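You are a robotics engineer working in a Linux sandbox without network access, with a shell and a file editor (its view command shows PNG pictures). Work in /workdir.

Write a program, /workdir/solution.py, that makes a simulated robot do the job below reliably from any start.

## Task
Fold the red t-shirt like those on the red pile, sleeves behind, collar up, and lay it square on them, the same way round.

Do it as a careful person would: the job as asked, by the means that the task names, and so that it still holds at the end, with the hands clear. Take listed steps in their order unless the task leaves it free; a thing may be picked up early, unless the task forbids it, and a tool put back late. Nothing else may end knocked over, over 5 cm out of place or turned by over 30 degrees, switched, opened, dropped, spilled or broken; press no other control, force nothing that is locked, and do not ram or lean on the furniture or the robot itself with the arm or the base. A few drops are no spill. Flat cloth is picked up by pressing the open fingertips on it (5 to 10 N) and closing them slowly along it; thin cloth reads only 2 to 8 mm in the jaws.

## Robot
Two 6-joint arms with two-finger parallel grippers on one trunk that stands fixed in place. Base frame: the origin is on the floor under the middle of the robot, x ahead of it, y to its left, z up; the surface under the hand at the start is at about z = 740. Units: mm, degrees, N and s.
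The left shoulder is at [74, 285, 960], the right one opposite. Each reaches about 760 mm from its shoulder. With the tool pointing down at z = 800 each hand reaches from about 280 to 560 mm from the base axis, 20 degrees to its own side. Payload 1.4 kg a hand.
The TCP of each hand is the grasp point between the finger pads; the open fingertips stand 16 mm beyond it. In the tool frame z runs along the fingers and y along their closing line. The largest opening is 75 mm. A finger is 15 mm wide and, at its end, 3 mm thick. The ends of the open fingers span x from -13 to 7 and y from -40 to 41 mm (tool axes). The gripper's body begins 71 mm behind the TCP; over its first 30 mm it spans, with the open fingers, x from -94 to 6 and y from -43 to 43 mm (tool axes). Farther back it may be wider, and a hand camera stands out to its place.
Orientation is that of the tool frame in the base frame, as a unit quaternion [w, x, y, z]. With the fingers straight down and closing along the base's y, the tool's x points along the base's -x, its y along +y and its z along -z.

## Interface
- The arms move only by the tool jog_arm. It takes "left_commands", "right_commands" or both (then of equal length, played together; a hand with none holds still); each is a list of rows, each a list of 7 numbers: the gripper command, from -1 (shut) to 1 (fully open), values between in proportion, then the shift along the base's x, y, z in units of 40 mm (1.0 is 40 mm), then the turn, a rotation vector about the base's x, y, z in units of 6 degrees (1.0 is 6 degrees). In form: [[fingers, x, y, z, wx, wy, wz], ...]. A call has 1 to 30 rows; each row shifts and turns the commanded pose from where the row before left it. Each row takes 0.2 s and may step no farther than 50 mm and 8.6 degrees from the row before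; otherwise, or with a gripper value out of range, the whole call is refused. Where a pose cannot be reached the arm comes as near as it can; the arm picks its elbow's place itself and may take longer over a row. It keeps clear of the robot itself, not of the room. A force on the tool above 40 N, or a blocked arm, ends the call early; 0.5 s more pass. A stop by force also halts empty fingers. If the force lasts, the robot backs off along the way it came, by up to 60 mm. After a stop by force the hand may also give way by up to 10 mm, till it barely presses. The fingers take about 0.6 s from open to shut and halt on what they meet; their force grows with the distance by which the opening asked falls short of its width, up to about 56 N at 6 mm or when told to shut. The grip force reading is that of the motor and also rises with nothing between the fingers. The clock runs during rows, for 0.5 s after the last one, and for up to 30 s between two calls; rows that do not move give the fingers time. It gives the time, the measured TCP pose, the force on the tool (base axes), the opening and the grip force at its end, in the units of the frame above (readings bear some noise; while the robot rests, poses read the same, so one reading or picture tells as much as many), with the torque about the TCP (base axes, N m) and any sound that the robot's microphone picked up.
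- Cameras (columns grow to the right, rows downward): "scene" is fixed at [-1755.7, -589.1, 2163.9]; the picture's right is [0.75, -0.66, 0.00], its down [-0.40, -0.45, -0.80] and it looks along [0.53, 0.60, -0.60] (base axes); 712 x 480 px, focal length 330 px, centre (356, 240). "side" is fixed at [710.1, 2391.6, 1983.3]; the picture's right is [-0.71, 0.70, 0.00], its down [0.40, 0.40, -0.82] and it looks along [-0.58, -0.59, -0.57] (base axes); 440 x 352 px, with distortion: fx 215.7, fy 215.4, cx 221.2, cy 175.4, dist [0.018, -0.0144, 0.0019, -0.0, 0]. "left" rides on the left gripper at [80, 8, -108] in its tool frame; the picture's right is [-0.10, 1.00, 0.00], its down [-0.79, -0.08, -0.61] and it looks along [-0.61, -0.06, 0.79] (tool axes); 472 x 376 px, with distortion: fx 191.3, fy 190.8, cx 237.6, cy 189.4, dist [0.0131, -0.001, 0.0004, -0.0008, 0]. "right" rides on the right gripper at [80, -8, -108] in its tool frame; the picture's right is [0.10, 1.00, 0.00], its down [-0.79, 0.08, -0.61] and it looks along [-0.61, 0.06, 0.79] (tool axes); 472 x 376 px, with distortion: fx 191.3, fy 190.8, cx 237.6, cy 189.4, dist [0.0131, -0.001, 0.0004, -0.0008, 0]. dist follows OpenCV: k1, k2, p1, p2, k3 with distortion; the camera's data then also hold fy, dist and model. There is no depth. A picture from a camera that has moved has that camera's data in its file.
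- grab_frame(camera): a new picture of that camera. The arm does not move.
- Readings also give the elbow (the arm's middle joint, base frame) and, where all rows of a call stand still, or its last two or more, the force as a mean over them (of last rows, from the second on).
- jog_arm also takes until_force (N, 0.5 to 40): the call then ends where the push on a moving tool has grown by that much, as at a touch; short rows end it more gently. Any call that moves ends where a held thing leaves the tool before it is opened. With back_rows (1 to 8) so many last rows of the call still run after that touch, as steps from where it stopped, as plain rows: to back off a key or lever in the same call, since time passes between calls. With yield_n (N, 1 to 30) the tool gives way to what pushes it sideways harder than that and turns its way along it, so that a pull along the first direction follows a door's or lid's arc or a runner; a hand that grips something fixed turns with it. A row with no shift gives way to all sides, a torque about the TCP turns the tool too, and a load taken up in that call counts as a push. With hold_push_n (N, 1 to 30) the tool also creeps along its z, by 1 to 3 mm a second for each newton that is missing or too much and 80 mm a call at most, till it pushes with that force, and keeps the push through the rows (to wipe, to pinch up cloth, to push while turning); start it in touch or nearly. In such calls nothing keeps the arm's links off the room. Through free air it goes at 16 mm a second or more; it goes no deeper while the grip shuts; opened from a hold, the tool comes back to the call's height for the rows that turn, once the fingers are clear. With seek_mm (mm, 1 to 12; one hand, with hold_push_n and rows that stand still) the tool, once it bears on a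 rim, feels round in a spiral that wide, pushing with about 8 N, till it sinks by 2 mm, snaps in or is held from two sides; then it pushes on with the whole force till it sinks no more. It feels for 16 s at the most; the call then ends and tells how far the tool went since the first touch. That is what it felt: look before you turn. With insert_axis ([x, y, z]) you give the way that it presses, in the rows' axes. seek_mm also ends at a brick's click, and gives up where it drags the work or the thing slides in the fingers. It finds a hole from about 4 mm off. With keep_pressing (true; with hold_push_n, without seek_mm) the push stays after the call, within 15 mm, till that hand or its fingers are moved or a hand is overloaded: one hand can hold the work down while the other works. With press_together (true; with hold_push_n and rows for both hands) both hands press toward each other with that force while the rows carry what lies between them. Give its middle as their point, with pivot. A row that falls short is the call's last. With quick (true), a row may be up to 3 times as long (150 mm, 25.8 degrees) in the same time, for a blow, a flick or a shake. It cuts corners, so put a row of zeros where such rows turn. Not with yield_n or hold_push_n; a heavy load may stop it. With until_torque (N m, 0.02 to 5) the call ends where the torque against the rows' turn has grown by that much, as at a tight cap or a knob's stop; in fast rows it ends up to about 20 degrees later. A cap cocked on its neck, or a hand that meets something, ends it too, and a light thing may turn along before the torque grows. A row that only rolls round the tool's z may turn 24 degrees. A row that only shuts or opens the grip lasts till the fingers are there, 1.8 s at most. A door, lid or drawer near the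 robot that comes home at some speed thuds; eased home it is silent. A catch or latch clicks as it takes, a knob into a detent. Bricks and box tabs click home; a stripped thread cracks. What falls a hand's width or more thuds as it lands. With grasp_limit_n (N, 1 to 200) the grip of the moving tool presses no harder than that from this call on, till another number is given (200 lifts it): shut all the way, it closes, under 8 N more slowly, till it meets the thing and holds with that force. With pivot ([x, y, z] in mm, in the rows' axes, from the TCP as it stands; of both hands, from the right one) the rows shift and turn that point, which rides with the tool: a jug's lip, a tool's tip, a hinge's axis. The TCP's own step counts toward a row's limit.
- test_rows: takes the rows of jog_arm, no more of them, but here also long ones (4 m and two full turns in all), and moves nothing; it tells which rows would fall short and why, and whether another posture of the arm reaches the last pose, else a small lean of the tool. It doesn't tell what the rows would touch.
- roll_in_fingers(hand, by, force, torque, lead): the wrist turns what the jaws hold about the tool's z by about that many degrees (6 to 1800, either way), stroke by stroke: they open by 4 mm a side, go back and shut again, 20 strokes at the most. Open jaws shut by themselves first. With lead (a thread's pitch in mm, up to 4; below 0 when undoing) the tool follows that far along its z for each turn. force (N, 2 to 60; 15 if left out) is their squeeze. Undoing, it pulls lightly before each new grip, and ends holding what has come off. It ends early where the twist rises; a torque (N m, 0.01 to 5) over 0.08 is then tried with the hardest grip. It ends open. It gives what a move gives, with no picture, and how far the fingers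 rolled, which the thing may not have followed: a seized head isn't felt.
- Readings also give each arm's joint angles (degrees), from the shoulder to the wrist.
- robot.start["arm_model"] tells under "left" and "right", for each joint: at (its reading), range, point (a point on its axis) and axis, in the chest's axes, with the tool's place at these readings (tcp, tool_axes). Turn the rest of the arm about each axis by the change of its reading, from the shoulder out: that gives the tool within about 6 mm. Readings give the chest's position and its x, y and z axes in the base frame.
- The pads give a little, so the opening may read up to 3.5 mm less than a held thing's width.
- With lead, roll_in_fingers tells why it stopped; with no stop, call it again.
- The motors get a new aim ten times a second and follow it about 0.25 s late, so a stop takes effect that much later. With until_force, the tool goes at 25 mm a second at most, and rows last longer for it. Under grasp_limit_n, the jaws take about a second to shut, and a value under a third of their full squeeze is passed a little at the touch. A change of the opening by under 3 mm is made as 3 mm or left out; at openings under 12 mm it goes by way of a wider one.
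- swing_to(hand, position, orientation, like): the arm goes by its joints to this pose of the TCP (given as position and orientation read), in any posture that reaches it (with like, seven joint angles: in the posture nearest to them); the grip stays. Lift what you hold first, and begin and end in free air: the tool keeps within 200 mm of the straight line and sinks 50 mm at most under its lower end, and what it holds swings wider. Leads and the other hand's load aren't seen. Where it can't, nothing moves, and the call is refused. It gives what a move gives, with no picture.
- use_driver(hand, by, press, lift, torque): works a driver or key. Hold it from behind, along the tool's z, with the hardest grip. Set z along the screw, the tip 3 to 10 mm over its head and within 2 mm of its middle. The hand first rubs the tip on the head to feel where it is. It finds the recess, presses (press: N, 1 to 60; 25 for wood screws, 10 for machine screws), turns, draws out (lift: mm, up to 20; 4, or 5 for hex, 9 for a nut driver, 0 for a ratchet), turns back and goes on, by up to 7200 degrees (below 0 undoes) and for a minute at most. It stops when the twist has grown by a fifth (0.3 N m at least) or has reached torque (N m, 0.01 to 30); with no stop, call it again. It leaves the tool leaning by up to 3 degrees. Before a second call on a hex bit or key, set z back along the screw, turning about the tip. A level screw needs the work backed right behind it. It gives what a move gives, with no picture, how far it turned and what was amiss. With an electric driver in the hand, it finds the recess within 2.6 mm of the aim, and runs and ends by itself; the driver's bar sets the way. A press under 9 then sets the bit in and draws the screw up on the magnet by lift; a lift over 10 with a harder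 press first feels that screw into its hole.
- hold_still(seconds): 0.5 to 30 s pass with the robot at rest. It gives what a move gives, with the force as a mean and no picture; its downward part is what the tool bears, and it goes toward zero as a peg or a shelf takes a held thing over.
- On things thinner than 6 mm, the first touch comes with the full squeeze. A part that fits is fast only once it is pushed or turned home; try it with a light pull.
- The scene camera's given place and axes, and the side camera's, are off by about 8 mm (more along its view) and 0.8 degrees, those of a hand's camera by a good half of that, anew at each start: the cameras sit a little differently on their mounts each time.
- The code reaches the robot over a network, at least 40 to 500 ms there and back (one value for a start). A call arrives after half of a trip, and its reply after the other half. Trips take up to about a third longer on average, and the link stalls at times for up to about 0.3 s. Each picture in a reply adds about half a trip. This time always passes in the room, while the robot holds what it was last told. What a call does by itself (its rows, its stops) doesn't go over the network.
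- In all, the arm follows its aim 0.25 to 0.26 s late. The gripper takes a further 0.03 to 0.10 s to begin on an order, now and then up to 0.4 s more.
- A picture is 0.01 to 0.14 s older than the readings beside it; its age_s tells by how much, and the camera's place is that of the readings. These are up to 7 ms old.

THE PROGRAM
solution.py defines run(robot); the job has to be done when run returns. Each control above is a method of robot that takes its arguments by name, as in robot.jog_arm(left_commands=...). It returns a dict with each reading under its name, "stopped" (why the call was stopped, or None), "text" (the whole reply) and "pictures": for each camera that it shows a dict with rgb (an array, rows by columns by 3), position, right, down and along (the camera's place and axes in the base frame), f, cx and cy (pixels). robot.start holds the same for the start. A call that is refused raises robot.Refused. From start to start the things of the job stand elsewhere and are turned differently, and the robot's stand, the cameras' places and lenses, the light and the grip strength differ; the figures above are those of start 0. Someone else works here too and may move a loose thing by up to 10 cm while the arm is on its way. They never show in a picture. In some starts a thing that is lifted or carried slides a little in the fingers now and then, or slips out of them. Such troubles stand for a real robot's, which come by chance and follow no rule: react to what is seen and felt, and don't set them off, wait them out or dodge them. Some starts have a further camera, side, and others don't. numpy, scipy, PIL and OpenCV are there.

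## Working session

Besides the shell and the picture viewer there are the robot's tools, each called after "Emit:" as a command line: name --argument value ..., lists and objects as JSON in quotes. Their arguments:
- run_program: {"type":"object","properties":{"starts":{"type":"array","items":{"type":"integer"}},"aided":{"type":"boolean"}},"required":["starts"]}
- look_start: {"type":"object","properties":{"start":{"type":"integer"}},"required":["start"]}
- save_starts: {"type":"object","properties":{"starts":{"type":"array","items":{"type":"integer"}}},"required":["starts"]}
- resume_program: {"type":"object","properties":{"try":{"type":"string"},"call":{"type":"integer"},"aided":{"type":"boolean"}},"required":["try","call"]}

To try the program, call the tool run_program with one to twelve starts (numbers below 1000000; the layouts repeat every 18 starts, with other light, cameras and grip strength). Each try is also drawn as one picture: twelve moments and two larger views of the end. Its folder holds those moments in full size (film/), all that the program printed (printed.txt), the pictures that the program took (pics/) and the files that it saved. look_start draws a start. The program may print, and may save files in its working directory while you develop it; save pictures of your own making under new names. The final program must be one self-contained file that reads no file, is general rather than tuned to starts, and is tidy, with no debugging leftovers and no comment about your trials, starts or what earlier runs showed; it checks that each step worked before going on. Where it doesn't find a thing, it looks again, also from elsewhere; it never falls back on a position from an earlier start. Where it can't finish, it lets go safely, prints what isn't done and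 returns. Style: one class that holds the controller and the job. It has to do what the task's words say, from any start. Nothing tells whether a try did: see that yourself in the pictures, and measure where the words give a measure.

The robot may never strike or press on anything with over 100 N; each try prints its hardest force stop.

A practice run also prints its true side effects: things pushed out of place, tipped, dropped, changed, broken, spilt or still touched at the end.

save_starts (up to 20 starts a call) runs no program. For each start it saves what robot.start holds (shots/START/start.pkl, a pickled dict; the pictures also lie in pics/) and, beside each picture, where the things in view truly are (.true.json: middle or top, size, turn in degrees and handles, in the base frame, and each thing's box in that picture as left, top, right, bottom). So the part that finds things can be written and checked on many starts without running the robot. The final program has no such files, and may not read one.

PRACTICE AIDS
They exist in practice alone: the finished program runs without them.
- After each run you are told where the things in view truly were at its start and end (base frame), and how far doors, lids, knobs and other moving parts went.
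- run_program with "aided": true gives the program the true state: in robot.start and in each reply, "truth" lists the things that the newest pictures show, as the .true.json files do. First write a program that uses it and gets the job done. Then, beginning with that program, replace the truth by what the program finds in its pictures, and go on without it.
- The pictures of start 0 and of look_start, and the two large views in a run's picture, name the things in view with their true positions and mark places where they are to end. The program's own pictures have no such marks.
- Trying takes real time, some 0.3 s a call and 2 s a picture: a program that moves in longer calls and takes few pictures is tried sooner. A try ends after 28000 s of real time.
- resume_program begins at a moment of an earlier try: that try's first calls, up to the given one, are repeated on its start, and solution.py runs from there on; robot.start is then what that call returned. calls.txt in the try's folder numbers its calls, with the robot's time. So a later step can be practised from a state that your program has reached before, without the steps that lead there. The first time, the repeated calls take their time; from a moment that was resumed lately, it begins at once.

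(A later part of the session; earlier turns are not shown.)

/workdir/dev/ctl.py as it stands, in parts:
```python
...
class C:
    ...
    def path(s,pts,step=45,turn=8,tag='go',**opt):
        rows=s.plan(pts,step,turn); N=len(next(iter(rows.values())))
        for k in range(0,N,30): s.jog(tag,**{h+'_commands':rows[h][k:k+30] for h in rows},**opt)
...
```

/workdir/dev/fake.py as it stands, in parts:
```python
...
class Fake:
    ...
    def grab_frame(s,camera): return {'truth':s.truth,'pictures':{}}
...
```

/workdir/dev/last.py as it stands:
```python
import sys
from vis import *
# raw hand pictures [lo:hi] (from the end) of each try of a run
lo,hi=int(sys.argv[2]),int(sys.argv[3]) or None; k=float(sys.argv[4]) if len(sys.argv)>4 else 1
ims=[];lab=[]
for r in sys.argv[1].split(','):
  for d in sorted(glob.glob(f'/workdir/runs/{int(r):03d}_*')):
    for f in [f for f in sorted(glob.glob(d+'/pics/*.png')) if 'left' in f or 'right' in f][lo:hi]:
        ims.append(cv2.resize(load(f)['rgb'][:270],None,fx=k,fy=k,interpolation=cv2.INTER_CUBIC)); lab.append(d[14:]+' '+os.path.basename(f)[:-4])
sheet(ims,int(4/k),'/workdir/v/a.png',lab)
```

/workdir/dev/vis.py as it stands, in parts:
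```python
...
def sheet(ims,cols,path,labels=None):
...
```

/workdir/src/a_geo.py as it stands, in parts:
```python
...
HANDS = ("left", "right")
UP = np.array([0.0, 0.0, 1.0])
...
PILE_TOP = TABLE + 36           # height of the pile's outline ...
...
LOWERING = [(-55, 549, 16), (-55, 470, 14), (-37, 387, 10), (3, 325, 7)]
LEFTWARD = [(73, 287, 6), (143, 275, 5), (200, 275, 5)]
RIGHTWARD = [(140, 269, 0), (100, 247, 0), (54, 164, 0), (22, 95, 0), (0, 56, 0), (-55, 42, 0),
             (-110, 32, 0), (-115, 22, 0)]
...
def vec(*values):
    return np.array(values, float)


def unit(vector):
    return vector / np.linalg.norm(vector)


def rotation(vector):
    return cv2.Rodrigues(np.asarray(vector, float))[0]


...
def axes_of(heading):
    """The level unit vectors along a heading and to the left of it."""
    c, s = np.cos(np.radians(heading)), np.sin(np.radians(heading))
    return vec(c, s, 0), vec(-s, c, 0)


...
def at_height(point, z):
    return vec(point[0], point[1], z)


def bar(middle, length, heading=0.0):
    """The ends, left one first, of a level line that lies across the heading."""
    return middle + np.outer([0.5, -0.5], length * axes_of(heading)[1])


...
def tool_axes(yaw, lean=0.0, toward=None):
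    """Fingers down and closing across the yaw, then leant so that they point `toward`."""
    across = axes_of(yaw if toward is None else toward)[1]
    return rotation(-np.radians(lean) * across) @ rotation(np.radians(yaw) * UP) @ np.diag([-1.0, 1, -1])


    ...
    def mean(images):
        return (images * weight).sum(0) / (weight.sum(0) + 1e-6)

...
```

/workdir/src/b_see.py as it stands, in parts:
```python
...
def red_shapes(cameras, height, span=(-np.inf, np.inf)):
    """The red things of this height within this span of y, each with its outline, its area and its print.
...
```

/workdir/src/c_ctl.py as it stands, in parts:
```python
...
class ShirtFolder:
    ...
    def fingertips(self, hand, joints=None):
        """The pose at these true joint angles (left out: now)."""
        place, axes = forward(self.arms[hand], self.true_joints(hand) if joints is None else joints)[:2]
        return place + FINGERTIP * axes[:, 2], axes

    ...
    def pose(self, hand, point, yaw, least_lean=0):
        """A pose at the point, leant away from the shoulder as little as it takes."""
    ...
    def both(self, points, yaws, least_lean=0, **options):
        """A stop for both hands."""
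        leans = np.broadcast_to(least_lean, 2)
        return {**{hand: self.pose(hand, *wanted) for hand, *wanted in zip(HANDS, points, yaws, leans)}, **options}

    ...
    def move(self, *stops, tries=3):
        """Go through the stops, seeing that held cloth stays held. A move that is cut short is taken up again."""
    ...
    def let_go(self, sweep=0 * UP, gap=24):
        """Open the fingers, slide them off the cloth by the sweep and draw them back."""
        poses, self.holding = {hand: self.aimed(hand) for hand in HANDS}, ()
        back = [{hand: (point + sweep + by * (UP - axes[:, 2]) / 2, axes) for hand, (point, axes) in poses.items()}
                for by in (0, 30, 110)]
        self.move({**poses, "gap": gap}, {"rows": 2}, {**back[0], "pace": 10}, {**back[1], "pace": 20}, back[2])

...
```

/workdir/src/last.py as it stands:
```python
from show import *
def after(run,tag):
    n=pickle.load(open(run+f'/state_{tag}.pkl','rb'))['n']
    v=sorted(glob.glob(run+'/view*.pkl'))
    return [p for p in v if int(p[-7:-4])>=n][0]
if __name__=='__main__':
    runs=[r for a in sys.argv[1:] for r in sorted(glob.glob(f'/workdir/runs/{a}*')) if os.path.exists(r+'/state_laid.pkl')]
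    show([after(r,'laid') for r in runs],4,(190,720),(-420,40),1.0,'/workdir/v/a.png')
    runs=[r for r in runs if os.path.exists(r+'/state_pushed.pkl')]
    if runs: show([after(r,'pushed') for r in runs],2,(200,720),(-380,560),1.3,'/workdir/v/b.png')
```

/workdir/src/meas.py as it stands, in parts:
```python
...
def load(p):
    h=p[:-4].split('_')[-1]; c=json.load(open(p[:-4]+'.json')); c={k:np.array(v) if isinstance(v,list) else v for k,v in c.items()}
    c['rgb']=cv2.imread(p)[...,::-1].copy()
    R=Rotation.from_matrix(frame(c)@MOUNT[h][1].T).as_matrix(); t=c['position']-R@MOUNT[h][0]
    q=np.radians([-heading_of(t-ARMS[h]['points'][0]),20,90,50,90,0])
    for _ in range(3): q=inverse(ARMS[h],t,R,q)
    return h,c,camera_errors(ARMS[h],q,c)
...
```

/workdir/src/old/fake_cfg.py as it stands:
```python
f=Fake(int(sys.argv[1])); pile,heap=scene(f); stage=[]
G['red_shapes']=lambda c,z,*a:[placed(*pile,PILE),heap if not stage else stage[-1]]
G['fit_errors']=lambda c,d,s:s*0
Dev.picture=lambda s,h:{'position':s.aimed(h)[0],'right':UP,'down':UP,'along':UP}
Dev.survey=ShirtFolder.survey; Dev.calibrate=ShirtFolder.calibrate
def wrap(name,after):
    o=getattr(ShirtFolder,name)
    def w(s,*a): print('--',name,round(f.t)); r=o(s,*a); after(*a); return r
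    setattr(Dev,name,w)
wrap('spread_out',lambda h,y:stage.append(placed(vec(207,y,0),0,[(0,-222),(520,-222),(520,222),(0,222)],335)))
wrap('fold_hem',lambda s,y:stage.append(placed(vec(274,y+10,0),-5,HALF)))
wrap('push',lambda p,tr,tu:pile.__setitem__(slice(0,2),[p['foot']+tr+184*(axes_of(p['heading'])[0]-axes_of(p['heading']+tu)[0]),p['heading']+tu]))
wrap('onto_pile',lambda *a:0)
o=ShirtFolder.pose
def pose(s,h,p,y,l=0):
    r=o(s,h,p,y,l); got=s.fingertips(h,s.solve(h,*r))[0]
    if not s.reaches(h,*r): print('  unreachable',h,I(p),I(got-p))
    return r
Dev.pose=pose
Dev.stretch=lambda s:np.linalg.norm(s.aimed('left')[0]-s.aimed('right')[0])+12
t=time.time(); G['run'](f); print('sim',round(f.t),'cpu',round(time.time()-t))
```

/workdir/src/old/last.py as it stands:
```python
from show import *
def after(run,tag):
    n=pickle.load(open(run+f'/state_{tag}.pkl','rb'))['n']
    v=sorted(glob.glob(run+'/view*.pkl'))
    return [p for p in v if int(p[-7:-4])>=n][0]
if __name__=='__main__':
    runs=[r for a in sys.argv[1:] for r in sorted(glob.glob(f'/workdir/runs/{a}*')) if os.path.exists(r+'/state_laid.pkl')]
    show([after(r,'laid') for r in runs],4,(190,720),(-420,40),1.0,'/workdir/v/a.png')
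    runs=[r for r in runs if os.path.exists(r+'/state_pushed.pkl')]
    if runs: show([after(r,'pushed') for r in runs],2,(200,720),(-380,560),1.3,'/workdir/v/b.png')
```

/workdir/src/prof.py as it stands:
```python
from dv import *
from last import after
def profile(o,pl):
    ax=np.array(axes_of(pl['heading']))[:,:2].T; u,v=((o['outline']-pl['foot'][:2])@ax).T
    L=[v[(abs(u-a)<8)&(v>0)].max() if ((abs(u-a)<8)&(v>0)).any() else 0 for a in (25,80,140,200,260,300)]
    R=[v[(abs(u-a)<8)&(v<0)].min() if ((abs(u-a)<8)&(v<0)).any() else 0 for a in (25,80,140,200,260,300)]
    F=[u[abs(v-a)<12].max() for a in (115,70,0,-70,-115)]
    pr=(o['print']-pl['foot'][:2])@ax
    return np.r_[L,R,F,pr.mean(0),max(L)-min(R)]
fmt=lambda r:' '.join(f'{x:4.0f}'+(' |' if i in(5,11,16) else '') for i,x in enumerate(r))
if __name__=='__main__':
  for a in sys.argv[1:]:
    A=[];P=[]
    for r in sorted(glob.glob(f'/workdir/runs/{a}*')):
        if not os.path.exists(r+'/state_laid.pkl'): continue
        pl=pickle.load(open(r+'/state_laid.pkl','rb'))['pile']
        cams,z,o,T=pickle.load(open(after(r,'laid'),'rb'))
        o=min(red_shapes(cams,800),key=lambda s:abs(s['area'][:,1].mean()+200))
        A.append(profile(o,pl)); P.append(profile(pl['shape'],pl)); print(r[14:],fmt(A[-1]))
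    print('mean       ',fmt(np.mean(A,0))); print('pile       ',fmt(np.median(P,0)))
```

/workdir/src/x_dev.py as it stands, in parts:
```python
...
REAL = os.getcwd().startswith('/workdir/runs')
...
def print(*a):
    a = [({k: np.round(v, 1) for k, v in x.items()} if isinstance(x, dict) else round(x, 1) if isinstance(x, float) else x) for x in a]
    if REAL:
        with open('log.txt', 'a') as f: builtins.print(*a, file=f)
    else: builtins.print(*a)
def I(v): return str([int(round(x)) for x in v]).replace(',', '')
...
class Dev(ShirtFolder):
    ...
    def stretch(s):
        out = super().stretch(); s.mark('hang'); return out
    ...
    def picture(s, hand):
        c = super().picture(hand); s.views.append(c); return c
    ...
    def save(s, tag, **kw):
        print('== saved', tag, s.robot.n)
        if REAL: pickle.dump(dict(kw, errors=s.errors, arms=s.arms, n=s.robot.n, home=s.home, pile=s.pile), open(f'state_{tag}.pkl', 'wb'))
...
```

```bash
cd /workdir/src; sh ../mkfinal; python3 meas.py 039; cat ../runs/039_start113/log.txt | cut -c1-230 | head -120
```

```text
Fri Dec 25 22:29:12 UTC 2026
039_start108  130  133  133  134  133  128 | -134 -135 -134 -131 -138 -128 |  337  335  312  330  315 |  132    5  272
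        pile  213  218  223  228  135  136 | -133 -133 -132 -134 -134 -133 |  324  340  330  339  327 |  113    0  362 [ 298.2 -190.9] -5.1
039_start113  133  136  136  136  135  135 | -133 -133 -134 -129 -131 -127 |  341  347  334  342  320 |  142    4  270
        pile  209  215  220  226  134  133 | -134 -133 -134 -136 -136 -137 |  330  343  334  342  330 |  118   -0  363 [ 294.7 -187.1] -5.5
039_start117  132  133  137  137  135  133 | -133 -136 -138 -137 -141 -142 |  343  342  336  354  336 |  152   -0  279
        pile  217  222  227  232  137  137 | -134 -133 -132 -134 -134 -132 |  322  337  328  338  323 |  110   -0  366 [ 308.3 -195.6] -4.8
039_start95  135  137  136  135  134  134 | -135 -138 -133 -132 -134 -125 |  350  355  326  343  331 |  138    2  275
        pile  212  216  221  226  230  136 | -133 -132 -132 -134 -134 -135 |  331  345  336  344  331 |  117   -0  364 [ 290.2 -190.5] -4.5
   cal [ 1.1 -0.1 -0.6 -1.8  0.4 -1.1  1.2 -0.4 -4.2] [ 0.1  0.2 -0.1 -1.8  1.6 -1.3  1.6 -1.5  0.9]
   pinch at [391 245 740][16 0] [524 -49 741][37 9]
#22 71s t35.3 l[393 245 742] e[1 0 14] w38.1 r[524 -49 741] e[0 1 12] w38.1
#23 164s t43.2 l[393 244 742] e[2 -1 17] w3.0 r[526 -47 741] e[2 2 15] w2.7
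#24 238s t48.2 l[402 281 1372] e[2 -3 -8] w3.0 r[404 -103 1428] e[3 2 -11] w2.7
#25 248s t49.1 l[401 287 1372] e[1 -4 -7] w3.0 r[404 -108 1430] e[4 3 -9] w2.7
#26 257s t50.0 l[401 294 1374] e[1 -3 -5] w3.0 r[404 -114 1431] e[4 2 -8] w2.7
#27 266s t50.9 l[401 300 1374] e[1 -3 -5] w3.0 r[404 -120 1430] e[3 3 -9] w2.7
#28 274s t51.8 l[401 305 1376] e[0 -4 -4] w3.0 r[403 -126 1430] e[3 4 -10] w2.7
#29 282s t52.7 l[400 310 1375] e[0 -5 -5] w3.0 r[403 -131 1430] e[3 4 -10] w2.7
#30 290s t53.5 l[400 315 1376] e[0 -6 -3] w3.0 r[403 -135 1428] e[3 5 -11] w2.7
== hang 30
   truth [360 73 768] [399 316 1364] [400 -137 1433] [354 -165 867] [393 326 871]
#32 335s t58.3 l[699 311 1227] e[-2 -3 -2] w3.0 r[698 -127 1285] e[-2 8 -4] w2.7
#33 419s t66.4 l[304 311 783] e[19 -2 27] w2.7 r[248 -130 785] e[23 5 30] w2.7
#34 431s t67.4 l[289 313 758] e[3 -1 2] w2.7 r[231 -127 758] e[6 7 3] w2.7
== saved spread 35
   view042 spread {'heading': -2.5, 'foot': array([234.2,  79.6,   0. ]), 'width': 462.0, 'length': 492.2} [525 63 742][283 317 742] [240 -131 752] [663 -172 741] [668 322 741] open 0.62 top 786.0 ('[413 -582 769]', 8.0) ('[416 -5
   pinch at [469 284 740][90 0] [479 -148 740][90 0]
#46 473s t84.2 l[471 284 742] e[2 0 13] w40.2 r[481 -148 740] e[2 0 11] w40.2
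#47 536s t91.9 l[474 281 744] e[5 -2 18] w7.0 r[486 -149 741] e[7 0 16] w6.2 stopped in row 6 (left hand): the held thing left the tool; the commanded pose is now the 
#48 558s t94.2 l[474 281 741] e[6 -2 16] w3.5 r[486 -148 739] e[7 0 14] w2.7
#49 593s t97.7 l[538 414 1145] e[-2 -1 -5] w3.5 r[534 -14 1135] e[-6 1 -15] w2.7
#50 600s t98.7 l[539 420 1143] e[-1 -1 -7] w3.5 r[534 -17 1136] e[-6 4 -14] w2.7
#51 607s t99.6 l[538 425 1142] e[-2 -1 -8] w3.5 r[535 -24 1137] e[-5 3 -12] w2.7
#52 613s t100.4 l[538 430 1142] e[-3 -3 -7] w3.5 r[534 -28 1137] e[-5 4 -13] w2.7
#53 620s t101.3 l[537 432 1144] e[-4 -6 -5] w3.5 r[534 -32 1137] e[-6 6 -12] w2.7
== hang 53
   truth [523 182 799] [504 458 858] [487 0 840] [537 -58 910] [546 480 887]
#55 686s t110.5 l[377 464 821] e[70 -4 68] w3.2 r[338 7 820] e[72 -1 68] w2.7
#56 699s t112.3 l[312 473 753] e[5 1 1] w3.2 r[271 13 754] e[4 3 2] w2.7
== saved T1 57
   view064 halved {'heading': -5.7, 'foot': array([280.4, 222.9,   0. ]), 'width': 489.3, 'length': 368.0} [626 194 742][561 455 712] [538 15 741] [471 -11 741] [537 469 641] open 0.51 top 766.0 ('[413 -582 769]', 8.0) ('[416 -570
   view071 heap {'heading': 6.7, 'foot': array([ 234.1, -611.3,    0. ]), 'width': 271.4, 'length': 346.8} [626 194 742][561 455 712] [538 15 741] [471 -11 741] [537 469 641] open 0.51 top 766.0 ('[413 -582 769]', 8.0) ('[416 -570
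   push [ 417.2 -593.6    0. ] [ 29.1 133.8   0. ] -4.0 190
   tool z [ 64.4   2.6 -76.4] gap 14.0 from [ 389.8 -795.5  746.9] reach 0111111
#72 746s t139.1 r[387 -797 752] e[-3 0 4] w13.2
#73 747s t140.2 r[385 -789 751] e[-1 -22 17] w13.0
#74 748s t141.2 r[382 -763 751] e[-3 -34 16] w13.2
#75 751s t142.3 r[385 -732 749] e[-4 -34 16] w13.2
#76 753s t143.5 r[393 -692 749] e[0 -34 15] w13.2
#77 756s t144.9 r[403 -658 750] e[1 -55 15] w13.2 stops so far: 1, the hardest at 40 N stopped in row 3 (right hand): the force on the tool passed its limit at 40 N (the reading
#78 758s t146.1 r[404 -633 747] e[2 -30 13] w13.2 stops so far: 1, the hardest at 40 N
#79 761s t147.8 r[404 -631 862] e[1 4 -5] w13.2 stops so far: 1, the hardest at 40 N
#80 762s t148.6 l[260 330 1000] e[1 0 0] w8.6 stops so far: 1, the hardest at 40 N
#81 766s t151.9 r[258 -539 1028] e[2 2 -1] w8.4 stops so far: 1, the hardest at 40 N
#83 769s t153.5 r[259 -359 1027] e[2 4 -3] w8.4 stops so far: 1, the hardest at 40 N
#85 772s t155.4 r[405 -477 1087] e[-2 5 -3] w8.4 stops so far: 1, the hardest at 40 N
   view086 heap {'heading': -0.7, 'foot': array([ 256. , -477.8,    0. ]), 'width': 267.0, 'length': 350.9} [626 194 742][561 455 712] [538 15 741] [471 -11 741] [537 469 641] open 0.51 top 766.0 ('[441 -471 769]', 0.0) ('[441 -47
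   push [ 440. -480.    0.] [ 21.1 141.9   0. ] -2.1 190
   tool z [  7.1   8.6 -99.4] gap 64.0 from [ 417.1 -676.7  743.6] reach 0111111
#87 781s t161.2 r[418 -673 747] e[0 5 3] w63.5 stops so far: 1, the hardest at 40 N
#88 783s t162.3 r[420 -656 746] e[2 -9 8] w63.5 stops so far: 1, the hardest at 40 N
#89 785s t163.4 r[421 -625 745] e[3 -16 7] w63.5 stops so far: 1, the hardest at 40 N
#90 787s t164.4 r[427 -599 744] e[4 -21 6] w63.5 stops so far: 1, the hardest at 40 N
#91 790s t165.6 r[434 -557 744] e[6 -22 5] w63.5 stops so far: 1, the hardest at 40 N
#92 793s t166.9 r[442 -499 743] e[8 -22 5] w63.5 stops so far: 1, the hardest at 40 N
#93 796s t168.5 r[429 -505 859] e[-3 4 -5] w63.5 stops so far: 1, the hardest at 40 N
#94 797s t169.3 l[260 330 1000] e[1 0 0] w8.6 stops so far: 1, the hardest at 40 N
#95 801s t172.6 r[256 -454 1030] e[0 3 0] w7.0 stops so far: 1, the hardest at 40 N
#97 804s t174.6 r[253 -210 1027] e[-3 5 -3] w7.0 stops so far: 1, the hardest at 40 N
#99 807s t176.4 r[405 -331 1087] e[-2 5 -3] w7.0 stops so far: 1, the hardest at 40 N
   view100 heap {'heading': -3.5, 'foot': array([ 277.3, -342. ,    0. ]), 'width': 266.4, 'length': 347.1} [626 194 742][561 455 712] [538 15 741] [471 -11 741] [537 469 641] open 0.51 top 766.0 ('[461 -345 769]', -3.0) ('[461 -3
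   push [ 460.9 -353.3    0. ] [ 13.1 157.2   0. ] -1.4 190
   tool z [  0.5   8.7 -99.6] gap 64.0 from [ 444.9 -549.7  741.1] reach 1111111
#101 816s t182.6 r[444 -545 744] e[-1 5 3] w63.7 stops so far: 1, the hardest at 40 N
#102 818s t183.6 r[449 -529 741] e[2 -9 5] w63.7 stops so far: 1, the hardest at 40 N
#103 820s t184.8 r[454 -491 741] e[4 -11 5] w63.7 stops so far: 1, the hardest at 40 N
#104 822s t185.9 r[458 -462 740] e[6 -17 4] w63.7 stops so far: 1, the hardest at 40 N
#105 825s t187.1 r[461 -415 740] e[7 -16 3] w63.7 stops so far: 1, the hardest at 40 N
#106 833s t188.5 r[465 -350 739] e[6 -15 3] w63.7 stops so far: 1, the hardest at 40 N
#107 840s t190.2 r[451 -364 858] e[-4 3 -3] w63.7 stops so far: 1, the hardest at 40 N
#108 841s t191.0 l[260 330 1000] e[0 0 0] w8.6 stops so far: 1, the hardest at 40 N
#109 845s t194.3 r[256 -301 1027] e[0 3 -2] w7.6 stops so far: 1, the hardest at 40 N
#111 849s t196.3 r[257 -60 1031] e[2 3 0] w7.6 stops so far: 1, the hardest at 40 N
#113 853s t198.1 r[406 -180 1089] e[-3 5 -1] w7.6 stops so far: 1, the hardest at 40 N
   view114 heap {'heading': -4.3, 'foot': array([ 296.2, -159.6,    0. ]), 'width': 327.6, 'length': 344.6} [626 194 742][561 455 712] [538 15 741] [471 -10 741] [538 469 641] open 0.51 top 767.0 ('[476 -199 769]', -6.0) ('[475 -2
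#115 859s t201.2 r[261 -326 999] e[1 4 -1] w7.6 stops so far: 1, the hardest at 40 N
#116 861s t202.0 l[256 361 1030] e[-1 0 -1] w8.6 stops so far: 1, the hardest at 40 N
#118 864s t204.0 l[254 117 1031] e[-1 -2 1] w8.6 stops so far: 1, the hardest at 40 N
#120 868s t206.0 l[408 238 1093] e[1 -1 3] w8.6 stops so far: 1, the hardest at 40 N
   view121 halved {'heading': -4.5, 'foot': array([280.6, 224.2,   0. ]), 'width': 483.4, 'length': 369.5} [626 194 742][561 455 712] [538 15 741] [471 -10 741] [538 469 641] open 0.51 top 767.0 ('[476 -199 769]', -6.0) ('[475 -20
== saved pushed 121
   collar [[654.  259.7]
 [631.3 114.3]] axis -8.8 weft -5.0 warp -8.5
#122 874s t209.4 l[281 330 951] e[2 0 1] w8.6 stops so far: 1, the hardest at 40 N
#123 877s t212.5 r[530 75 816] e[-1 1 1] w71.6 stops so far: 1, the hardest at 40 N
   pinch at [531 73 744][-9 33]
#126 887s t214.3 r[534 77 748] e[3 5 15] w71.6 stops so far: 1, the hardest at 40 N
#127 987s t225.3 r[540 84 748] e[9 11 19] w6.8 stops so far: 1, the hardest at 40 N
#128 1006s t227.2 r[537 91 762] e[-2 7 2] w6.5 stops so far: 1, the hardest at 40 N
#129 1025s t229.1 l[284 103 810] e[1 2 0] w55.6 stops so far: 1, the hardest at 40 N
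   pinch at [283 100 740][-4 0]
#130 1040s t230.6 l[286 99 744] e[3 -1 16] w55.6 stops so far: 1, the hardest at 40 N
#131 1083s t234.0 l[286 97 747] e[3 -3 21] w14.3 stops so far: 1, the hardest at 40 N stopped in row 7 (left hand): the held thing left the tool; the commanded pose is now the 
#132 1121s t236.7 l[286 97 744] e[3 -3 19] w4.6 stops so far: 1, the hardest at 40 N
#133 1191s t242.2 l[388 11 1322] e[7 0 -14] w4.6 r[612 -74 1325] e[-3 9 -7] w6.5 stops so far: 1, the hardest at 40 N
#134 1207s t243.2 l[385 12 1321] e[10 -1 -16] w4.6 r[614 -75 1332] e[-7 9 -1] w6.5 stops so far: 1, the hardest at 40 N
== hang 134
   truth [671 -109 1238] [625 -62 943] [640 -74 1285] [548 -64 1152] [602 -29 872]
#136 1321s t252.2 l[340 -188 1137] e[-4 -204 77] w4.3 r[585 -252 1129] e[-27 -223 73] w6.2 stops so far: 1, the hardest at 40 N
#137 1371s t255.8 l[357 18 1054] e[4 -2 -3] w4.3 r[607 -25 1051] e[-5 -1 -6] w6.2 stops so far: 1, the hardest at 40 N
#138 1482s t262.6 l[311 -300 806] e[5 3 1] w4.3 r[562 -322 803] e[1 1 -1] w5.9 stops so far: 1, the hardest at 40 N
#139 1579s t270.2 l[294 -281 894] e[4 0 -4] w16.2 r[548 -380 887] e[3 1 -3] w15.9 stops so far: 1, the hardest at 40 N
== saved laid 139
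#140 1585s t273.7 l[260 331 995] e[0 1 -5] w16.2 stops so far: 1, the hardest at 40 N
#141 1588s t276.5 r[256 -310 1029] e[0 -3 -1] w7.6 stops so far: 1, the hardest at 40 N
#143 1592s t278.4 r[256 -67 1031] e[0 -2 1] w7.6 stops so far: 1, the hardest at 40 N
#145 1595s t280.2 r[405 -185 1090] e[-3 1 0] w7.6 stops so far: 1, the hardest at 40 N
   view146 heap {'heading': -5.0, 'foot': array([ 293.5, -185.6,    0. ]), 'width': 270.4, 'length': 358.2} [637 -216 783][563 -207 785] [570 -252 799] [515 -174 796] [529 -263 782] open 0.28 top 820.0 ('[476 -199 769]', -6.0) ('[
   REL NR[-170 -130] FR[145 -109] FL[162 147] NL[-190 124] neck [162 0] own [87 1] [99 -43] [36 29] [59 -58]
   push [ 476.8 -201.5    0. ] [ -22.4 -130.5   -0. ] 4.0 190
   tool z [  6.2  -9.3 -99.4] gap 64.0 from [502.1  -6.  743.6] reach 0011111
#147 1603s t285.6 r[504 -4 747] e[0 0 3] w64.3 stops so far: 1, the hardest at 40 N
#148 1604s t286.6 r[501 -33 744] e[1 2 4] w64.3 stops so far: 1, the hardest at 40 N
#149 1611s t287.7 r[499 -60 742] e[4 14 3] w64.3 stops so far: 1, the hardest at 40 N
#150 1629s t288.7 r[495 -83 743] e[7 18 3] w64.3 stops so far: 1, the hardest at 40 N
#151 1649s t289.8 r[487 -120 742] e[8 21 2] w64.3 stops so far: 1, the hardest at 40 N
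#152 1675s t291.1 r[474 -173 742] e[9 20 2] w64.3 stops so far: 1, the hardest at 40 N
#153 1694s t292.7 r[462 -162 859] e[-3 -1 -4] w64.3 stops so far: 1, the hardest at 40 N
```

View /workdir/v/a.png

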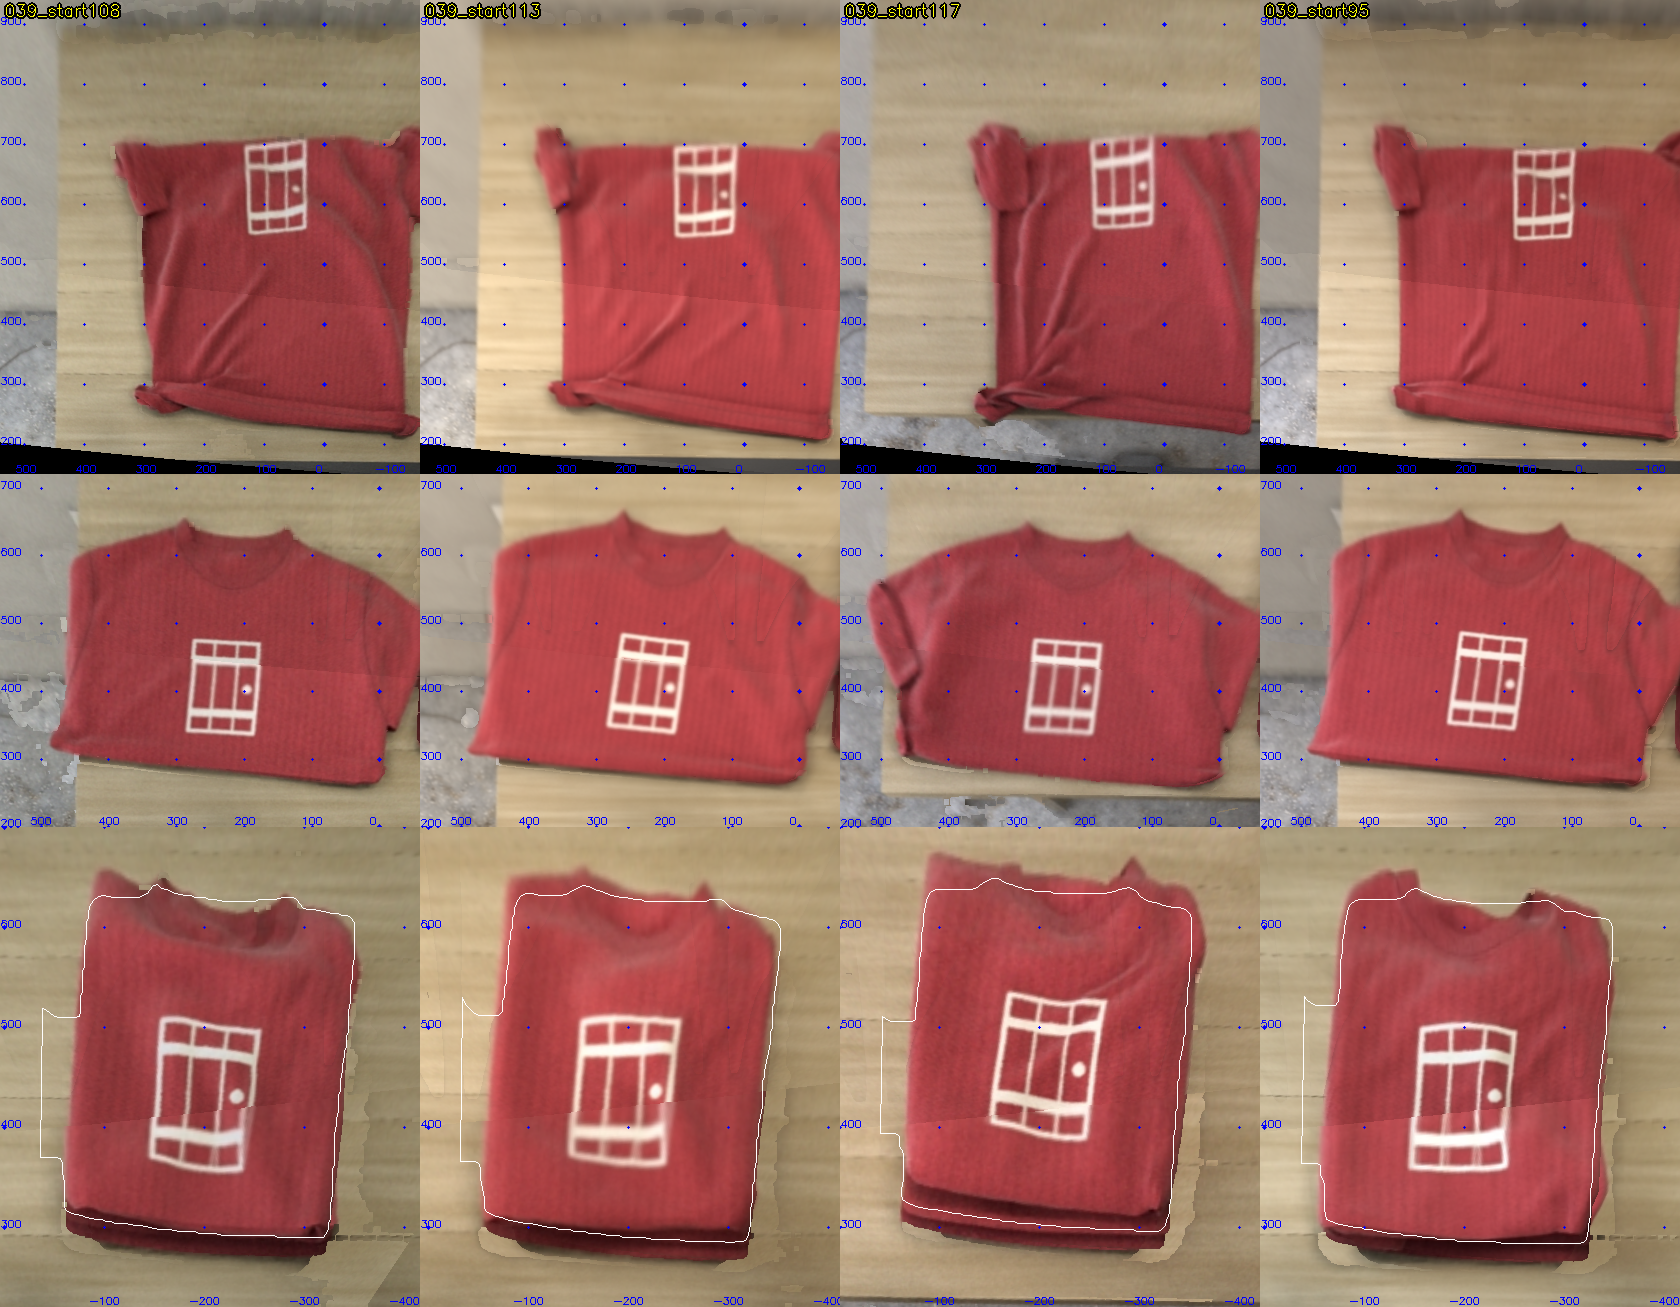

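```bash
cd /workdir/src; cat > corr.py <<'EOF'
from dv import *
import re
from last import after
from prof import profile
from multiprocessing import Pool
nums=lambda s:[float(x) for x in re.findall(r'-?\d+\.?\d*',s)]
def one(r):
    L=open(r+'/log.txt').read(); seg=L[L.rindex('== saved pushed'):L.rindex('== saved laid')]
    pl=pickle.load(open(r+'/state_laid.pkl','rb'))['pile']; al,le=axes_of(pl['heading'])
    cams,z,o,T=pickle.load(open(after(r,'laid'),'rb'))
    o=min(red_shapes(cams,800),key=lambda s:abs(s['area'][:,1].mean()+200)); p=profile(o,pl)
    ax=nums(re.search(r'axis.*',seg).group(0))
    lines=seg.split('\n'); i=[k for k,l in enumerate(lines) if l.startswith('== hang')][0]
    h=nums(lines[i-1].split(' l[')[1].split('stop')[0]); l,rr=np.array(h[:3]),np.array(h[7:10]); t=np.array(nums(lines[i+1])).reshape(5,3)
    u=unit(at_height(rr-l,0)); n=vec(-u[1],u[0],0); f=lambda q:[(q-l)@u,(q-l)@n,q[2]-l[2]]
    rel=re.search(r'REL.*',L[L.rindex('== saved laid'):]).group(0); R=nums(rel)
    return f"{r[14:]:13} prt {p[17]:4.0f} FL {p[12]:4.0f} FR {p[16]:4.0f} | NL {R[6]:4.0f} NR {R[0]:4.0f} FL {R[4]:4.0f} FR {R[2]:4.0f} neck {R[8]:4.0f} | ax {ax[0]:5.1f} {ax[1]:5.1f} {ax[2]:5.1f} | w {h[6]:.1f} {h[13]:.1f} span {np.linalg.norm(rr-l):.0f} dz {rr[2]-l[2]:3.0f} neck {np.round(f(t[0]))} hemL {np.round(f(t[1]))} slvL {np.round(f(t[4]))}"
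runs=[r for a in sys.argv[1:] for r in sorted(glob.glob(f'/workdir/runs/{a}*')) if os.path.exists(r+'/state_laid.pkl')]
print('\n'.join(Pool(4).map(one,runs)))
EOF
python3 corr.py 033 034 035 036 037 039; ls ../runs/037_start57/*.pkl; nproc
```

```text
../runs/037_start57/hover021.pkl
../runs/037_start57/hover046.pkl
../runs/037_start57/hover110.pkl
../runs/037_start57/mark124.pkl
../runs/037_start57/state_T1.pkl
../runs/037_start57/state_laid.pkl
../runs/037_start57/state_pushed.pkl
../runs/037_start57/state_spread.pkl
../runs/037_start57/view000.pkl
../runs/037_start57/view043.pkl
../runs/037_start57/view064.pkl
../runs/037_start57/view071.pkl
../runs/037_start57/view085.pkl
../runs/037_start57/view099.pkl
../runs/037_start57/view106.pkl
../runs/037_start57/view134.pkl
../runs/037_start57/view148.pkl
../runs/037_start57/view162.pkl
2multiprocessing.pool.RemoteTraceback: 
"""
Traceback (most recent call last):
  File "/workdir/src/corr.py", line 17, in one
    return f"{r[14:]:13} prt {p[17]:4.0f} FL {p[12]:4.0f} FR {p[16]:4.0f} | NL {R[6]:4.0f} NR {R[0]:4.0f} FL {R[4]:4.0f} FR {R[2]:4.0f} neck {R[8]:4.0f} | ax {ax[0]:5.1f} {ax[1]:5.1f} {ax[2]:5.1f} | w {h[6]:.1f} {h[13]:.1f} span {np.linalg.norm(rr-l):.0f} dz {rr[2]-l[2]:3.0f} neck {np.round(f(t[0]))} hemL {np.round(f(t[1]))} slvL {np.round(f(t[4]))}"
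                                                                                                                                                                                         ~~^^^
IndexError: list index out of range
"""

The above exception was the direct cause of the following exception:

Traceback (most recent call last):
  File "/workdir/src/corr.py", line 19, in <module>
    print('\n'.join(Pool(4).map(one,runs)))
                    ~~~~~~~~~~~^^^^^^^^^^
IndexError: list index out of range
```

```bash
cd /workdir/src; sed -i "s/ax=nums(re.search(r'axis.\*',seg).group(0))/ax=nums(re.search(r'axis.*',seg).group(0))+[0,0,0]/" corr.py; python3 corr.py 033 034 035 036 037 039; cat > /tmp/mk.py <<'EOF'
import sys; sys.path.insert(0,'/workdir/src')
from dv import *
ims=[]
for r in sorted(glob.glob('/workdir/runs/037*')):
    for f in glob.glob(r+'/mark*.pkl'): ims.append(pickle.load(open(f,'rb'))[0][0]['rgb'])
sheet(ims,4,'/workdir/v/a.png',['']*4)
EOF
python3 /tmp/mk.py
```

```text
033_start37   prt  140 FL  342 FR  334 | NL -197 NR -163 FL  159 FR  167 neck  167 | ax -10.4  -8.0 -10.0 | w 1.5 6.7 span 264 dz -15 neck [ 321.  -23. -112.] hemL [ 227.  -73. -396.] slvL [ 206.   25. -468.]
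033_start40   prt  155 FL  352 FR  337 | NL -156 NR -157 FL  193 FR  168 neck  184 | ax  -2.8  -3.0  -5.5 | w 2.0 6.4 span 273 dz  -7 neck [ 336.  -15. -127.] hemL [ 295.  -56. -358.] slvL [ 220.   62. -476.]
033_start52   prt  132 FL  318 FR  337 | NL -206 NR -168 FL  126 FR  168 neck  165 | ax  -3.1   0.5  -1.5 | w 3.6 4.9 span 256 dz  -8 neck [ 328.  -29. -121.] hemL [ 251.  -15. -329.] slvL [ 158.   -5. -454.]
033_start53   prt  127 FL  354 FR  325 | NL -191 NR -165 FL  163 FR  149 neck  156 | ax  -8.8  -7.0  -8.5 | w 1.7 6.5 span 263 dz  -9 neck [ 329.   -4. -125.] hemL [ 240.  -47. -385.] slvL [ 194.   42. -474.]
034_start44   prt  142 FL  346 FR  334 | NL -173 NR -187 FL  163 FR  157 neck  145 | ax  -4.5  -3.5  -5.5 | w 6.8 5.0 span 263 dz  -1 neck [ 331.  -27. -103.] hemL [ 296.  -13. -352.] slvL [ 236.   47. -462.]
034_start48   prt  142 FL  339 FR  328 | NL -177 NR -171 FL  164 FR  143 neck  140 | ax  -8.4  -6.0  -8.5 | w 5.8 7.0 span 246 dz   2 neck [318. -22. -88.] hemL [ 276.   19. -384.] slvL [ 242.   51. -451.]
034_start49   prt  145 FL  358 FR  330 | NL -174 NR -167 FL  178 FR  152 neck  121 | ax  -6.4  -6.5  -7.0 | w 3.9 6.0 span 256 dz  -8 neck [ 316.    3. -115.] hemL [ 241.  -12. -408.] slvL [ 208.   66. -467.]
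034_start50   prt  140 FL  344 FR  325 | NL -187 NR -181 FL  168 FR  154 neck  152 | ax  -4.7  -3.5  -5.5 | w 5.1 7.0 span 260 dz   5 neck [ 332.  -34. -107.] hemL [ 278.  -27. -374.] slvL [ 228.    7. -469.]
035_start51   prt  131 FL  333 FR  319 | NL -171 NR -173 FL  146 FR  140 neck  153 | ax  -7.9  -3.0  -6.0 | w 3.9 5.1 span 252 dz   3 neck [326.   2. -80.] hemL [ 328.    3. -325.] slvL [ 225.   24. -446.]
035_start54   prt  134 FL  337 FR  322 | NL -174 NR -183 FL  159 FR  158 neck  139 | ax  -3.0  -3.0  -4.0 | w 4.5 7.0 span 262 dz  12 neck [322. -20. -87.] hemL [ 286.  -16. -334.] slvL [ 214.   34. -445.]
035_start63   prt  146 FL  336 FR  328 | NL -161 NR -174 FL  171 FR  166 neck  152 | ax  -3.9  -2.5  -6.0 | w 3.1 6.5 span 268 dz   1 neck [333. -10. -92.] hemL [ 291.  -20. -352.] slvL [ 234.   52. -450.]
035_start65   prt  132 FL  342 FR  320 | NL -174 NR -179 FL  162 FR  149 neck  147 | ax  -3.6  -3.5  -5.0 | w 3.4 7.4 span 256 dz  11 neck [324. -43. -80.] hemL [ 275.  -48. -352.] slvL [ 221.   19. -436.]
036_start55   prt  141 FL  330 FR  327 | NL -181 NR -160 FL  165 FR  158 neck  138 | ax -10.3  -8.5  -9.5 | w 4.6 6.8 span 236 dz  14 neck [294. -25. -73.] hemL [ 234.   11. -382.] slvL [ 222.   51. -435.]
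036_start59   prt  144 FL  341 FR  331 | NL -188 NR -171 FL  158 FR  148 neck  158 | ax  -8.2  -5.0  -7.5 | w 6.2 7.0 span 250 dz  11 neck [308. -18. -88.] hemL [ 257.   14. -377.] slvL [ 225.   49. -454.]
036_start60   prt  137 FL  335 FR  330 | NL -175 NR -174 FL  161 FR  156 neck  149 | ax  -5.4  -5.0  -5.5 | w 6.0 5.5 span 263 dz   6 neck [ 333.  -14. -100.] hemL [ 282.   -6. -367.] slvL [ 228.   35. -459.]
036_start71   prt  141 FL  345 FR  335 | NL -171 NR -164 FL  178 FR  143 neck  160 | ax  -6.5  -6.5  -8.0 | w 3.5 6.2 span 253 dz   6 neck [325.  -4. -79.] hemL [ 254.   -7. -379.] slvL [ 231.   38. -443.]
037_start56   prt  143 FL  317 FR  345 | NL -156 NR -180 FL  147 FR  143 neck  156 | ax   0.0   0.0   0.0 | w 3.1 7.1 span 266 dz   5 neck [347.  18. -81.] hemL [ 327.  -13. -273.] slvL [ 205.  -19. -425.]
037_start57   prt  158 FL  348 FR  345 | NL -162 NR -164 FL  196 FR  163 neck  185 | ax  -7.9  -7.5  -9.5 | w 6.7 4.4 span 267 dz  -5 neck [328.  -9. -89.] hemL [ 256.  -15. -380.] slvL [ 238.   56. -451.]
037_start58   prt  136 FL  334 FR  317 | NL -176 NR -172 FL  162 FR  151 neck  143 | ax  -1.0   0.0  -3.0 | w 4.5 6.0 span 260 dz  13 neck [332. -18. -81.] hemL [ 315.  -23. -328.] slvL [ 242.   34. -442.]
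037_start61   prt  136 FL  337 FR  324 | NL -171 NR -173 FL  166 FR  155 neck  161 | ax  -7.7  -7.0  -8.0 | w 7.6 7.6 span 247 dz   7 neck [314.   5. -72.] hemL [ 253.   13. -365.] slvL [ 222.   31. -438.]
039_start108  prt  132 FL  336 FR  314 | NL -164 NR -180 FL  164 FR  142 neck  149 | ax  -4.0  -3.0  -4.5 | w 7.1 6.8 span 258 dz   2 neck [313. -18. -97.] hemL [ 296.  -14. -343.] slvL [ 208.   32. -459.]
039_start113  prt  142 FL  342 FR  321 | NL -190 NR -170 FL  162 FR  145 neck  162 | ax  -8.8  -5.0  -8.5 | w 4.6 6.5 span 245 dz  11 neck [310. -12. -83.] hemL [ 251.   16. -378.] slvL [ 217.   39. -449.]
039_start117  prt  151 FL  342 FR  336 | NL -153 NR -166 FL  185 FR  164 neck  172 | ax  -5.2  -4.0  -6.0 | w 4.0 7.2 span 264 dz   1 neck [337.   3. -86.] hemL [ 282.   -8. -356.] slvL [ 238.   55. -448.]
039_start95   prt  138 FL  350 FR  331 | NL -193 NR -172 FL  160 FR  159 neck  124 | ax  -7.8  -5.0  -8.0 | w 4.2 6.9 span 245 dz   9 neck [304. -18. -89.] hemL [ 249.   22. -369.] slvL [ 210.   47. -451.]
```

View /workdir/v/a.png

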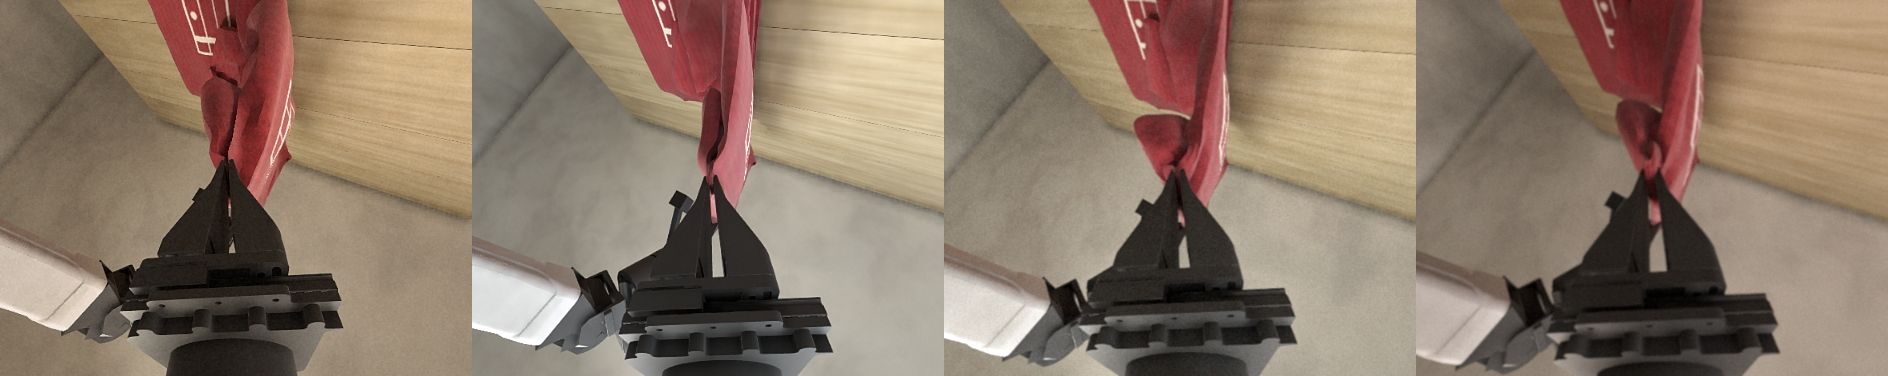

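```bash
cd /workdir/src; cp y_cfg.py y_plain.py; cat > y_cfg.py <<'EOF'
RESUME = None
TEST = None
def configure(d): pass
def cyc(self, inset):
        heading, foot = self.pile["heading"], at_height(self.pile["foot"], PILE_TOP + 6)
        along, left = axes_of(heading)
        yaws = (heading + 5, heading)
        held = np.array([self.fingertips(hand)[0] for hand in HANDS])
        span, pull = np.linalg.norm(held[1] - held[0]), 0
        def line(aside, height, twist, roll=0):
            middle = foot + (inset + 2 + span / 2 + 0.06 * height) * along + aside * left + height * UP
            inward = unit(roll * left - (1 - roll) * UP)
            return bar(middle, span + pull, heading - twist + 90) + np.outer([0, 5], inward)
        def low(aside, height, twist, roll=0):
            near, far = line(aside, height, twist, roll)
            axes = rotation(np.radians(55 * roll) * along) @ tool_axes(heading, 20 - 8 * roll)
            return {"left": self.pose("left", near, yaws[0], 45), "right": (far, axes), "pace": 25 if height > 80 else 15}
        def P(q): q = np.array(q) - foot; return I([q @ along, q @ left, q[2]])
        def tr(tag):
            if not REAL: return
            t = self.robot.grab_frame(camera='scene').get('time')
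            print('   T', tag, t, 'hands', *[P(self.fingertips(h)[0]) for h in HANDS], 'neck', P(self.T['neck']), 'hemL', P(self.T['own_corners'][0]), 'hemR', P(self.T['own_corners'][1]), 'slvL', P(self.T['own_corners'][3]), 'mid', P(self.T['centre']), 'cor', *[P(c) for c in self.T['corners']])
        def pics(tag):
            if not REAL: return
            self.views = []; [self.picture(h) for h in HANDS]
            pickle.dump((self.views, 796, self.pile, dict(self.robot.truth)), open(f'hand_{tag}.pkl', 'wb'))
        self.move(self.both(held + [0, 20, 150], (heading + 5, heading + 25), (0, 35)),
                  self.both(line(310, 400, 10), (heading + 5, heading + 15)), self.both(line(170, 555, 16), yaws))
        span, pull = self.stretch(), 12
        print('   inset', inset, 'span', span)
        high = [self.both(line(*place), yaws, (lean, 0), pace=25) for place, lean in zip(LOWERING, (0, 0, 0, 45))]
        right = [low(*place, roll=np.clip((145 - place[0]) / 200, 0, 1)) for place in RIGHTWARD]
        for k in range(3):
            if k == 0:
                self.move(high[0], {"rows": 10}, *high[1:], *[low(*place) for place in LEFTWARD], {"rows": 3})
            else:
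                self.move(high[0], {"rows": 2})
                for n in range(6 if k == 1 else 2): tr(f'{k} swing'); self.move({"rows": 1}) if k == 2 else None
                self.move(*high[1:], *[low(*place) for place in LEFTWARD], {"rows": 3})
            tr(f'{k} turn')
            if k == 2:
                self.move(*right[:4], {"rows": 1}); pics('a'); self.move(*right[4:])
            else: self.move(*right)
            tr(f'{k} down'); pics(f'd{k}')
            if REAL: print('   LAY', k, rel(self.robot.truth))
            if k < 2: self.move(low(-100, 100, 0, 0.8), low(0, 250, 3, 0), high[3], high[2], high[1])
        self.let_go(-14 * left, 16); self.save('laid')
Dev.fold_onto_pile = cyc
Dev.return_pile = lambda s: None
EOF
sh ../mk; python3 fake.py 2 | tail -12
```

```text
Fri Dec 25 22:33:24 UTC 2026
   tool z [  0.1   8.7 -99.6] gap 64.0 from [ 316.8 -734.4  741.1] reach 0111111
-- push 99
   tool z [  0.3   8.7 -99.6] gap 64.0 from [ 367.5 -619.9  741.1] reach 1111111
-- push 117
   tool z [  0.6   8.7 -99.6] gap 64.0 from [ 415.1 -506.   741.1] reach 1111111
-- pinch_side 140
[13: arm 185 body 155 table 95 dq 24] [278 330 966] [523 98 827]
   pinch at [533 97 744][-5 39]
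   pinch at [274 108 740][0 0]
-- fold_onto_pile 157
[8: arm 510 body 166 table 192 dq 23] [258 330 1016] [254 -301 1046]
sim 187 cpu 24
```

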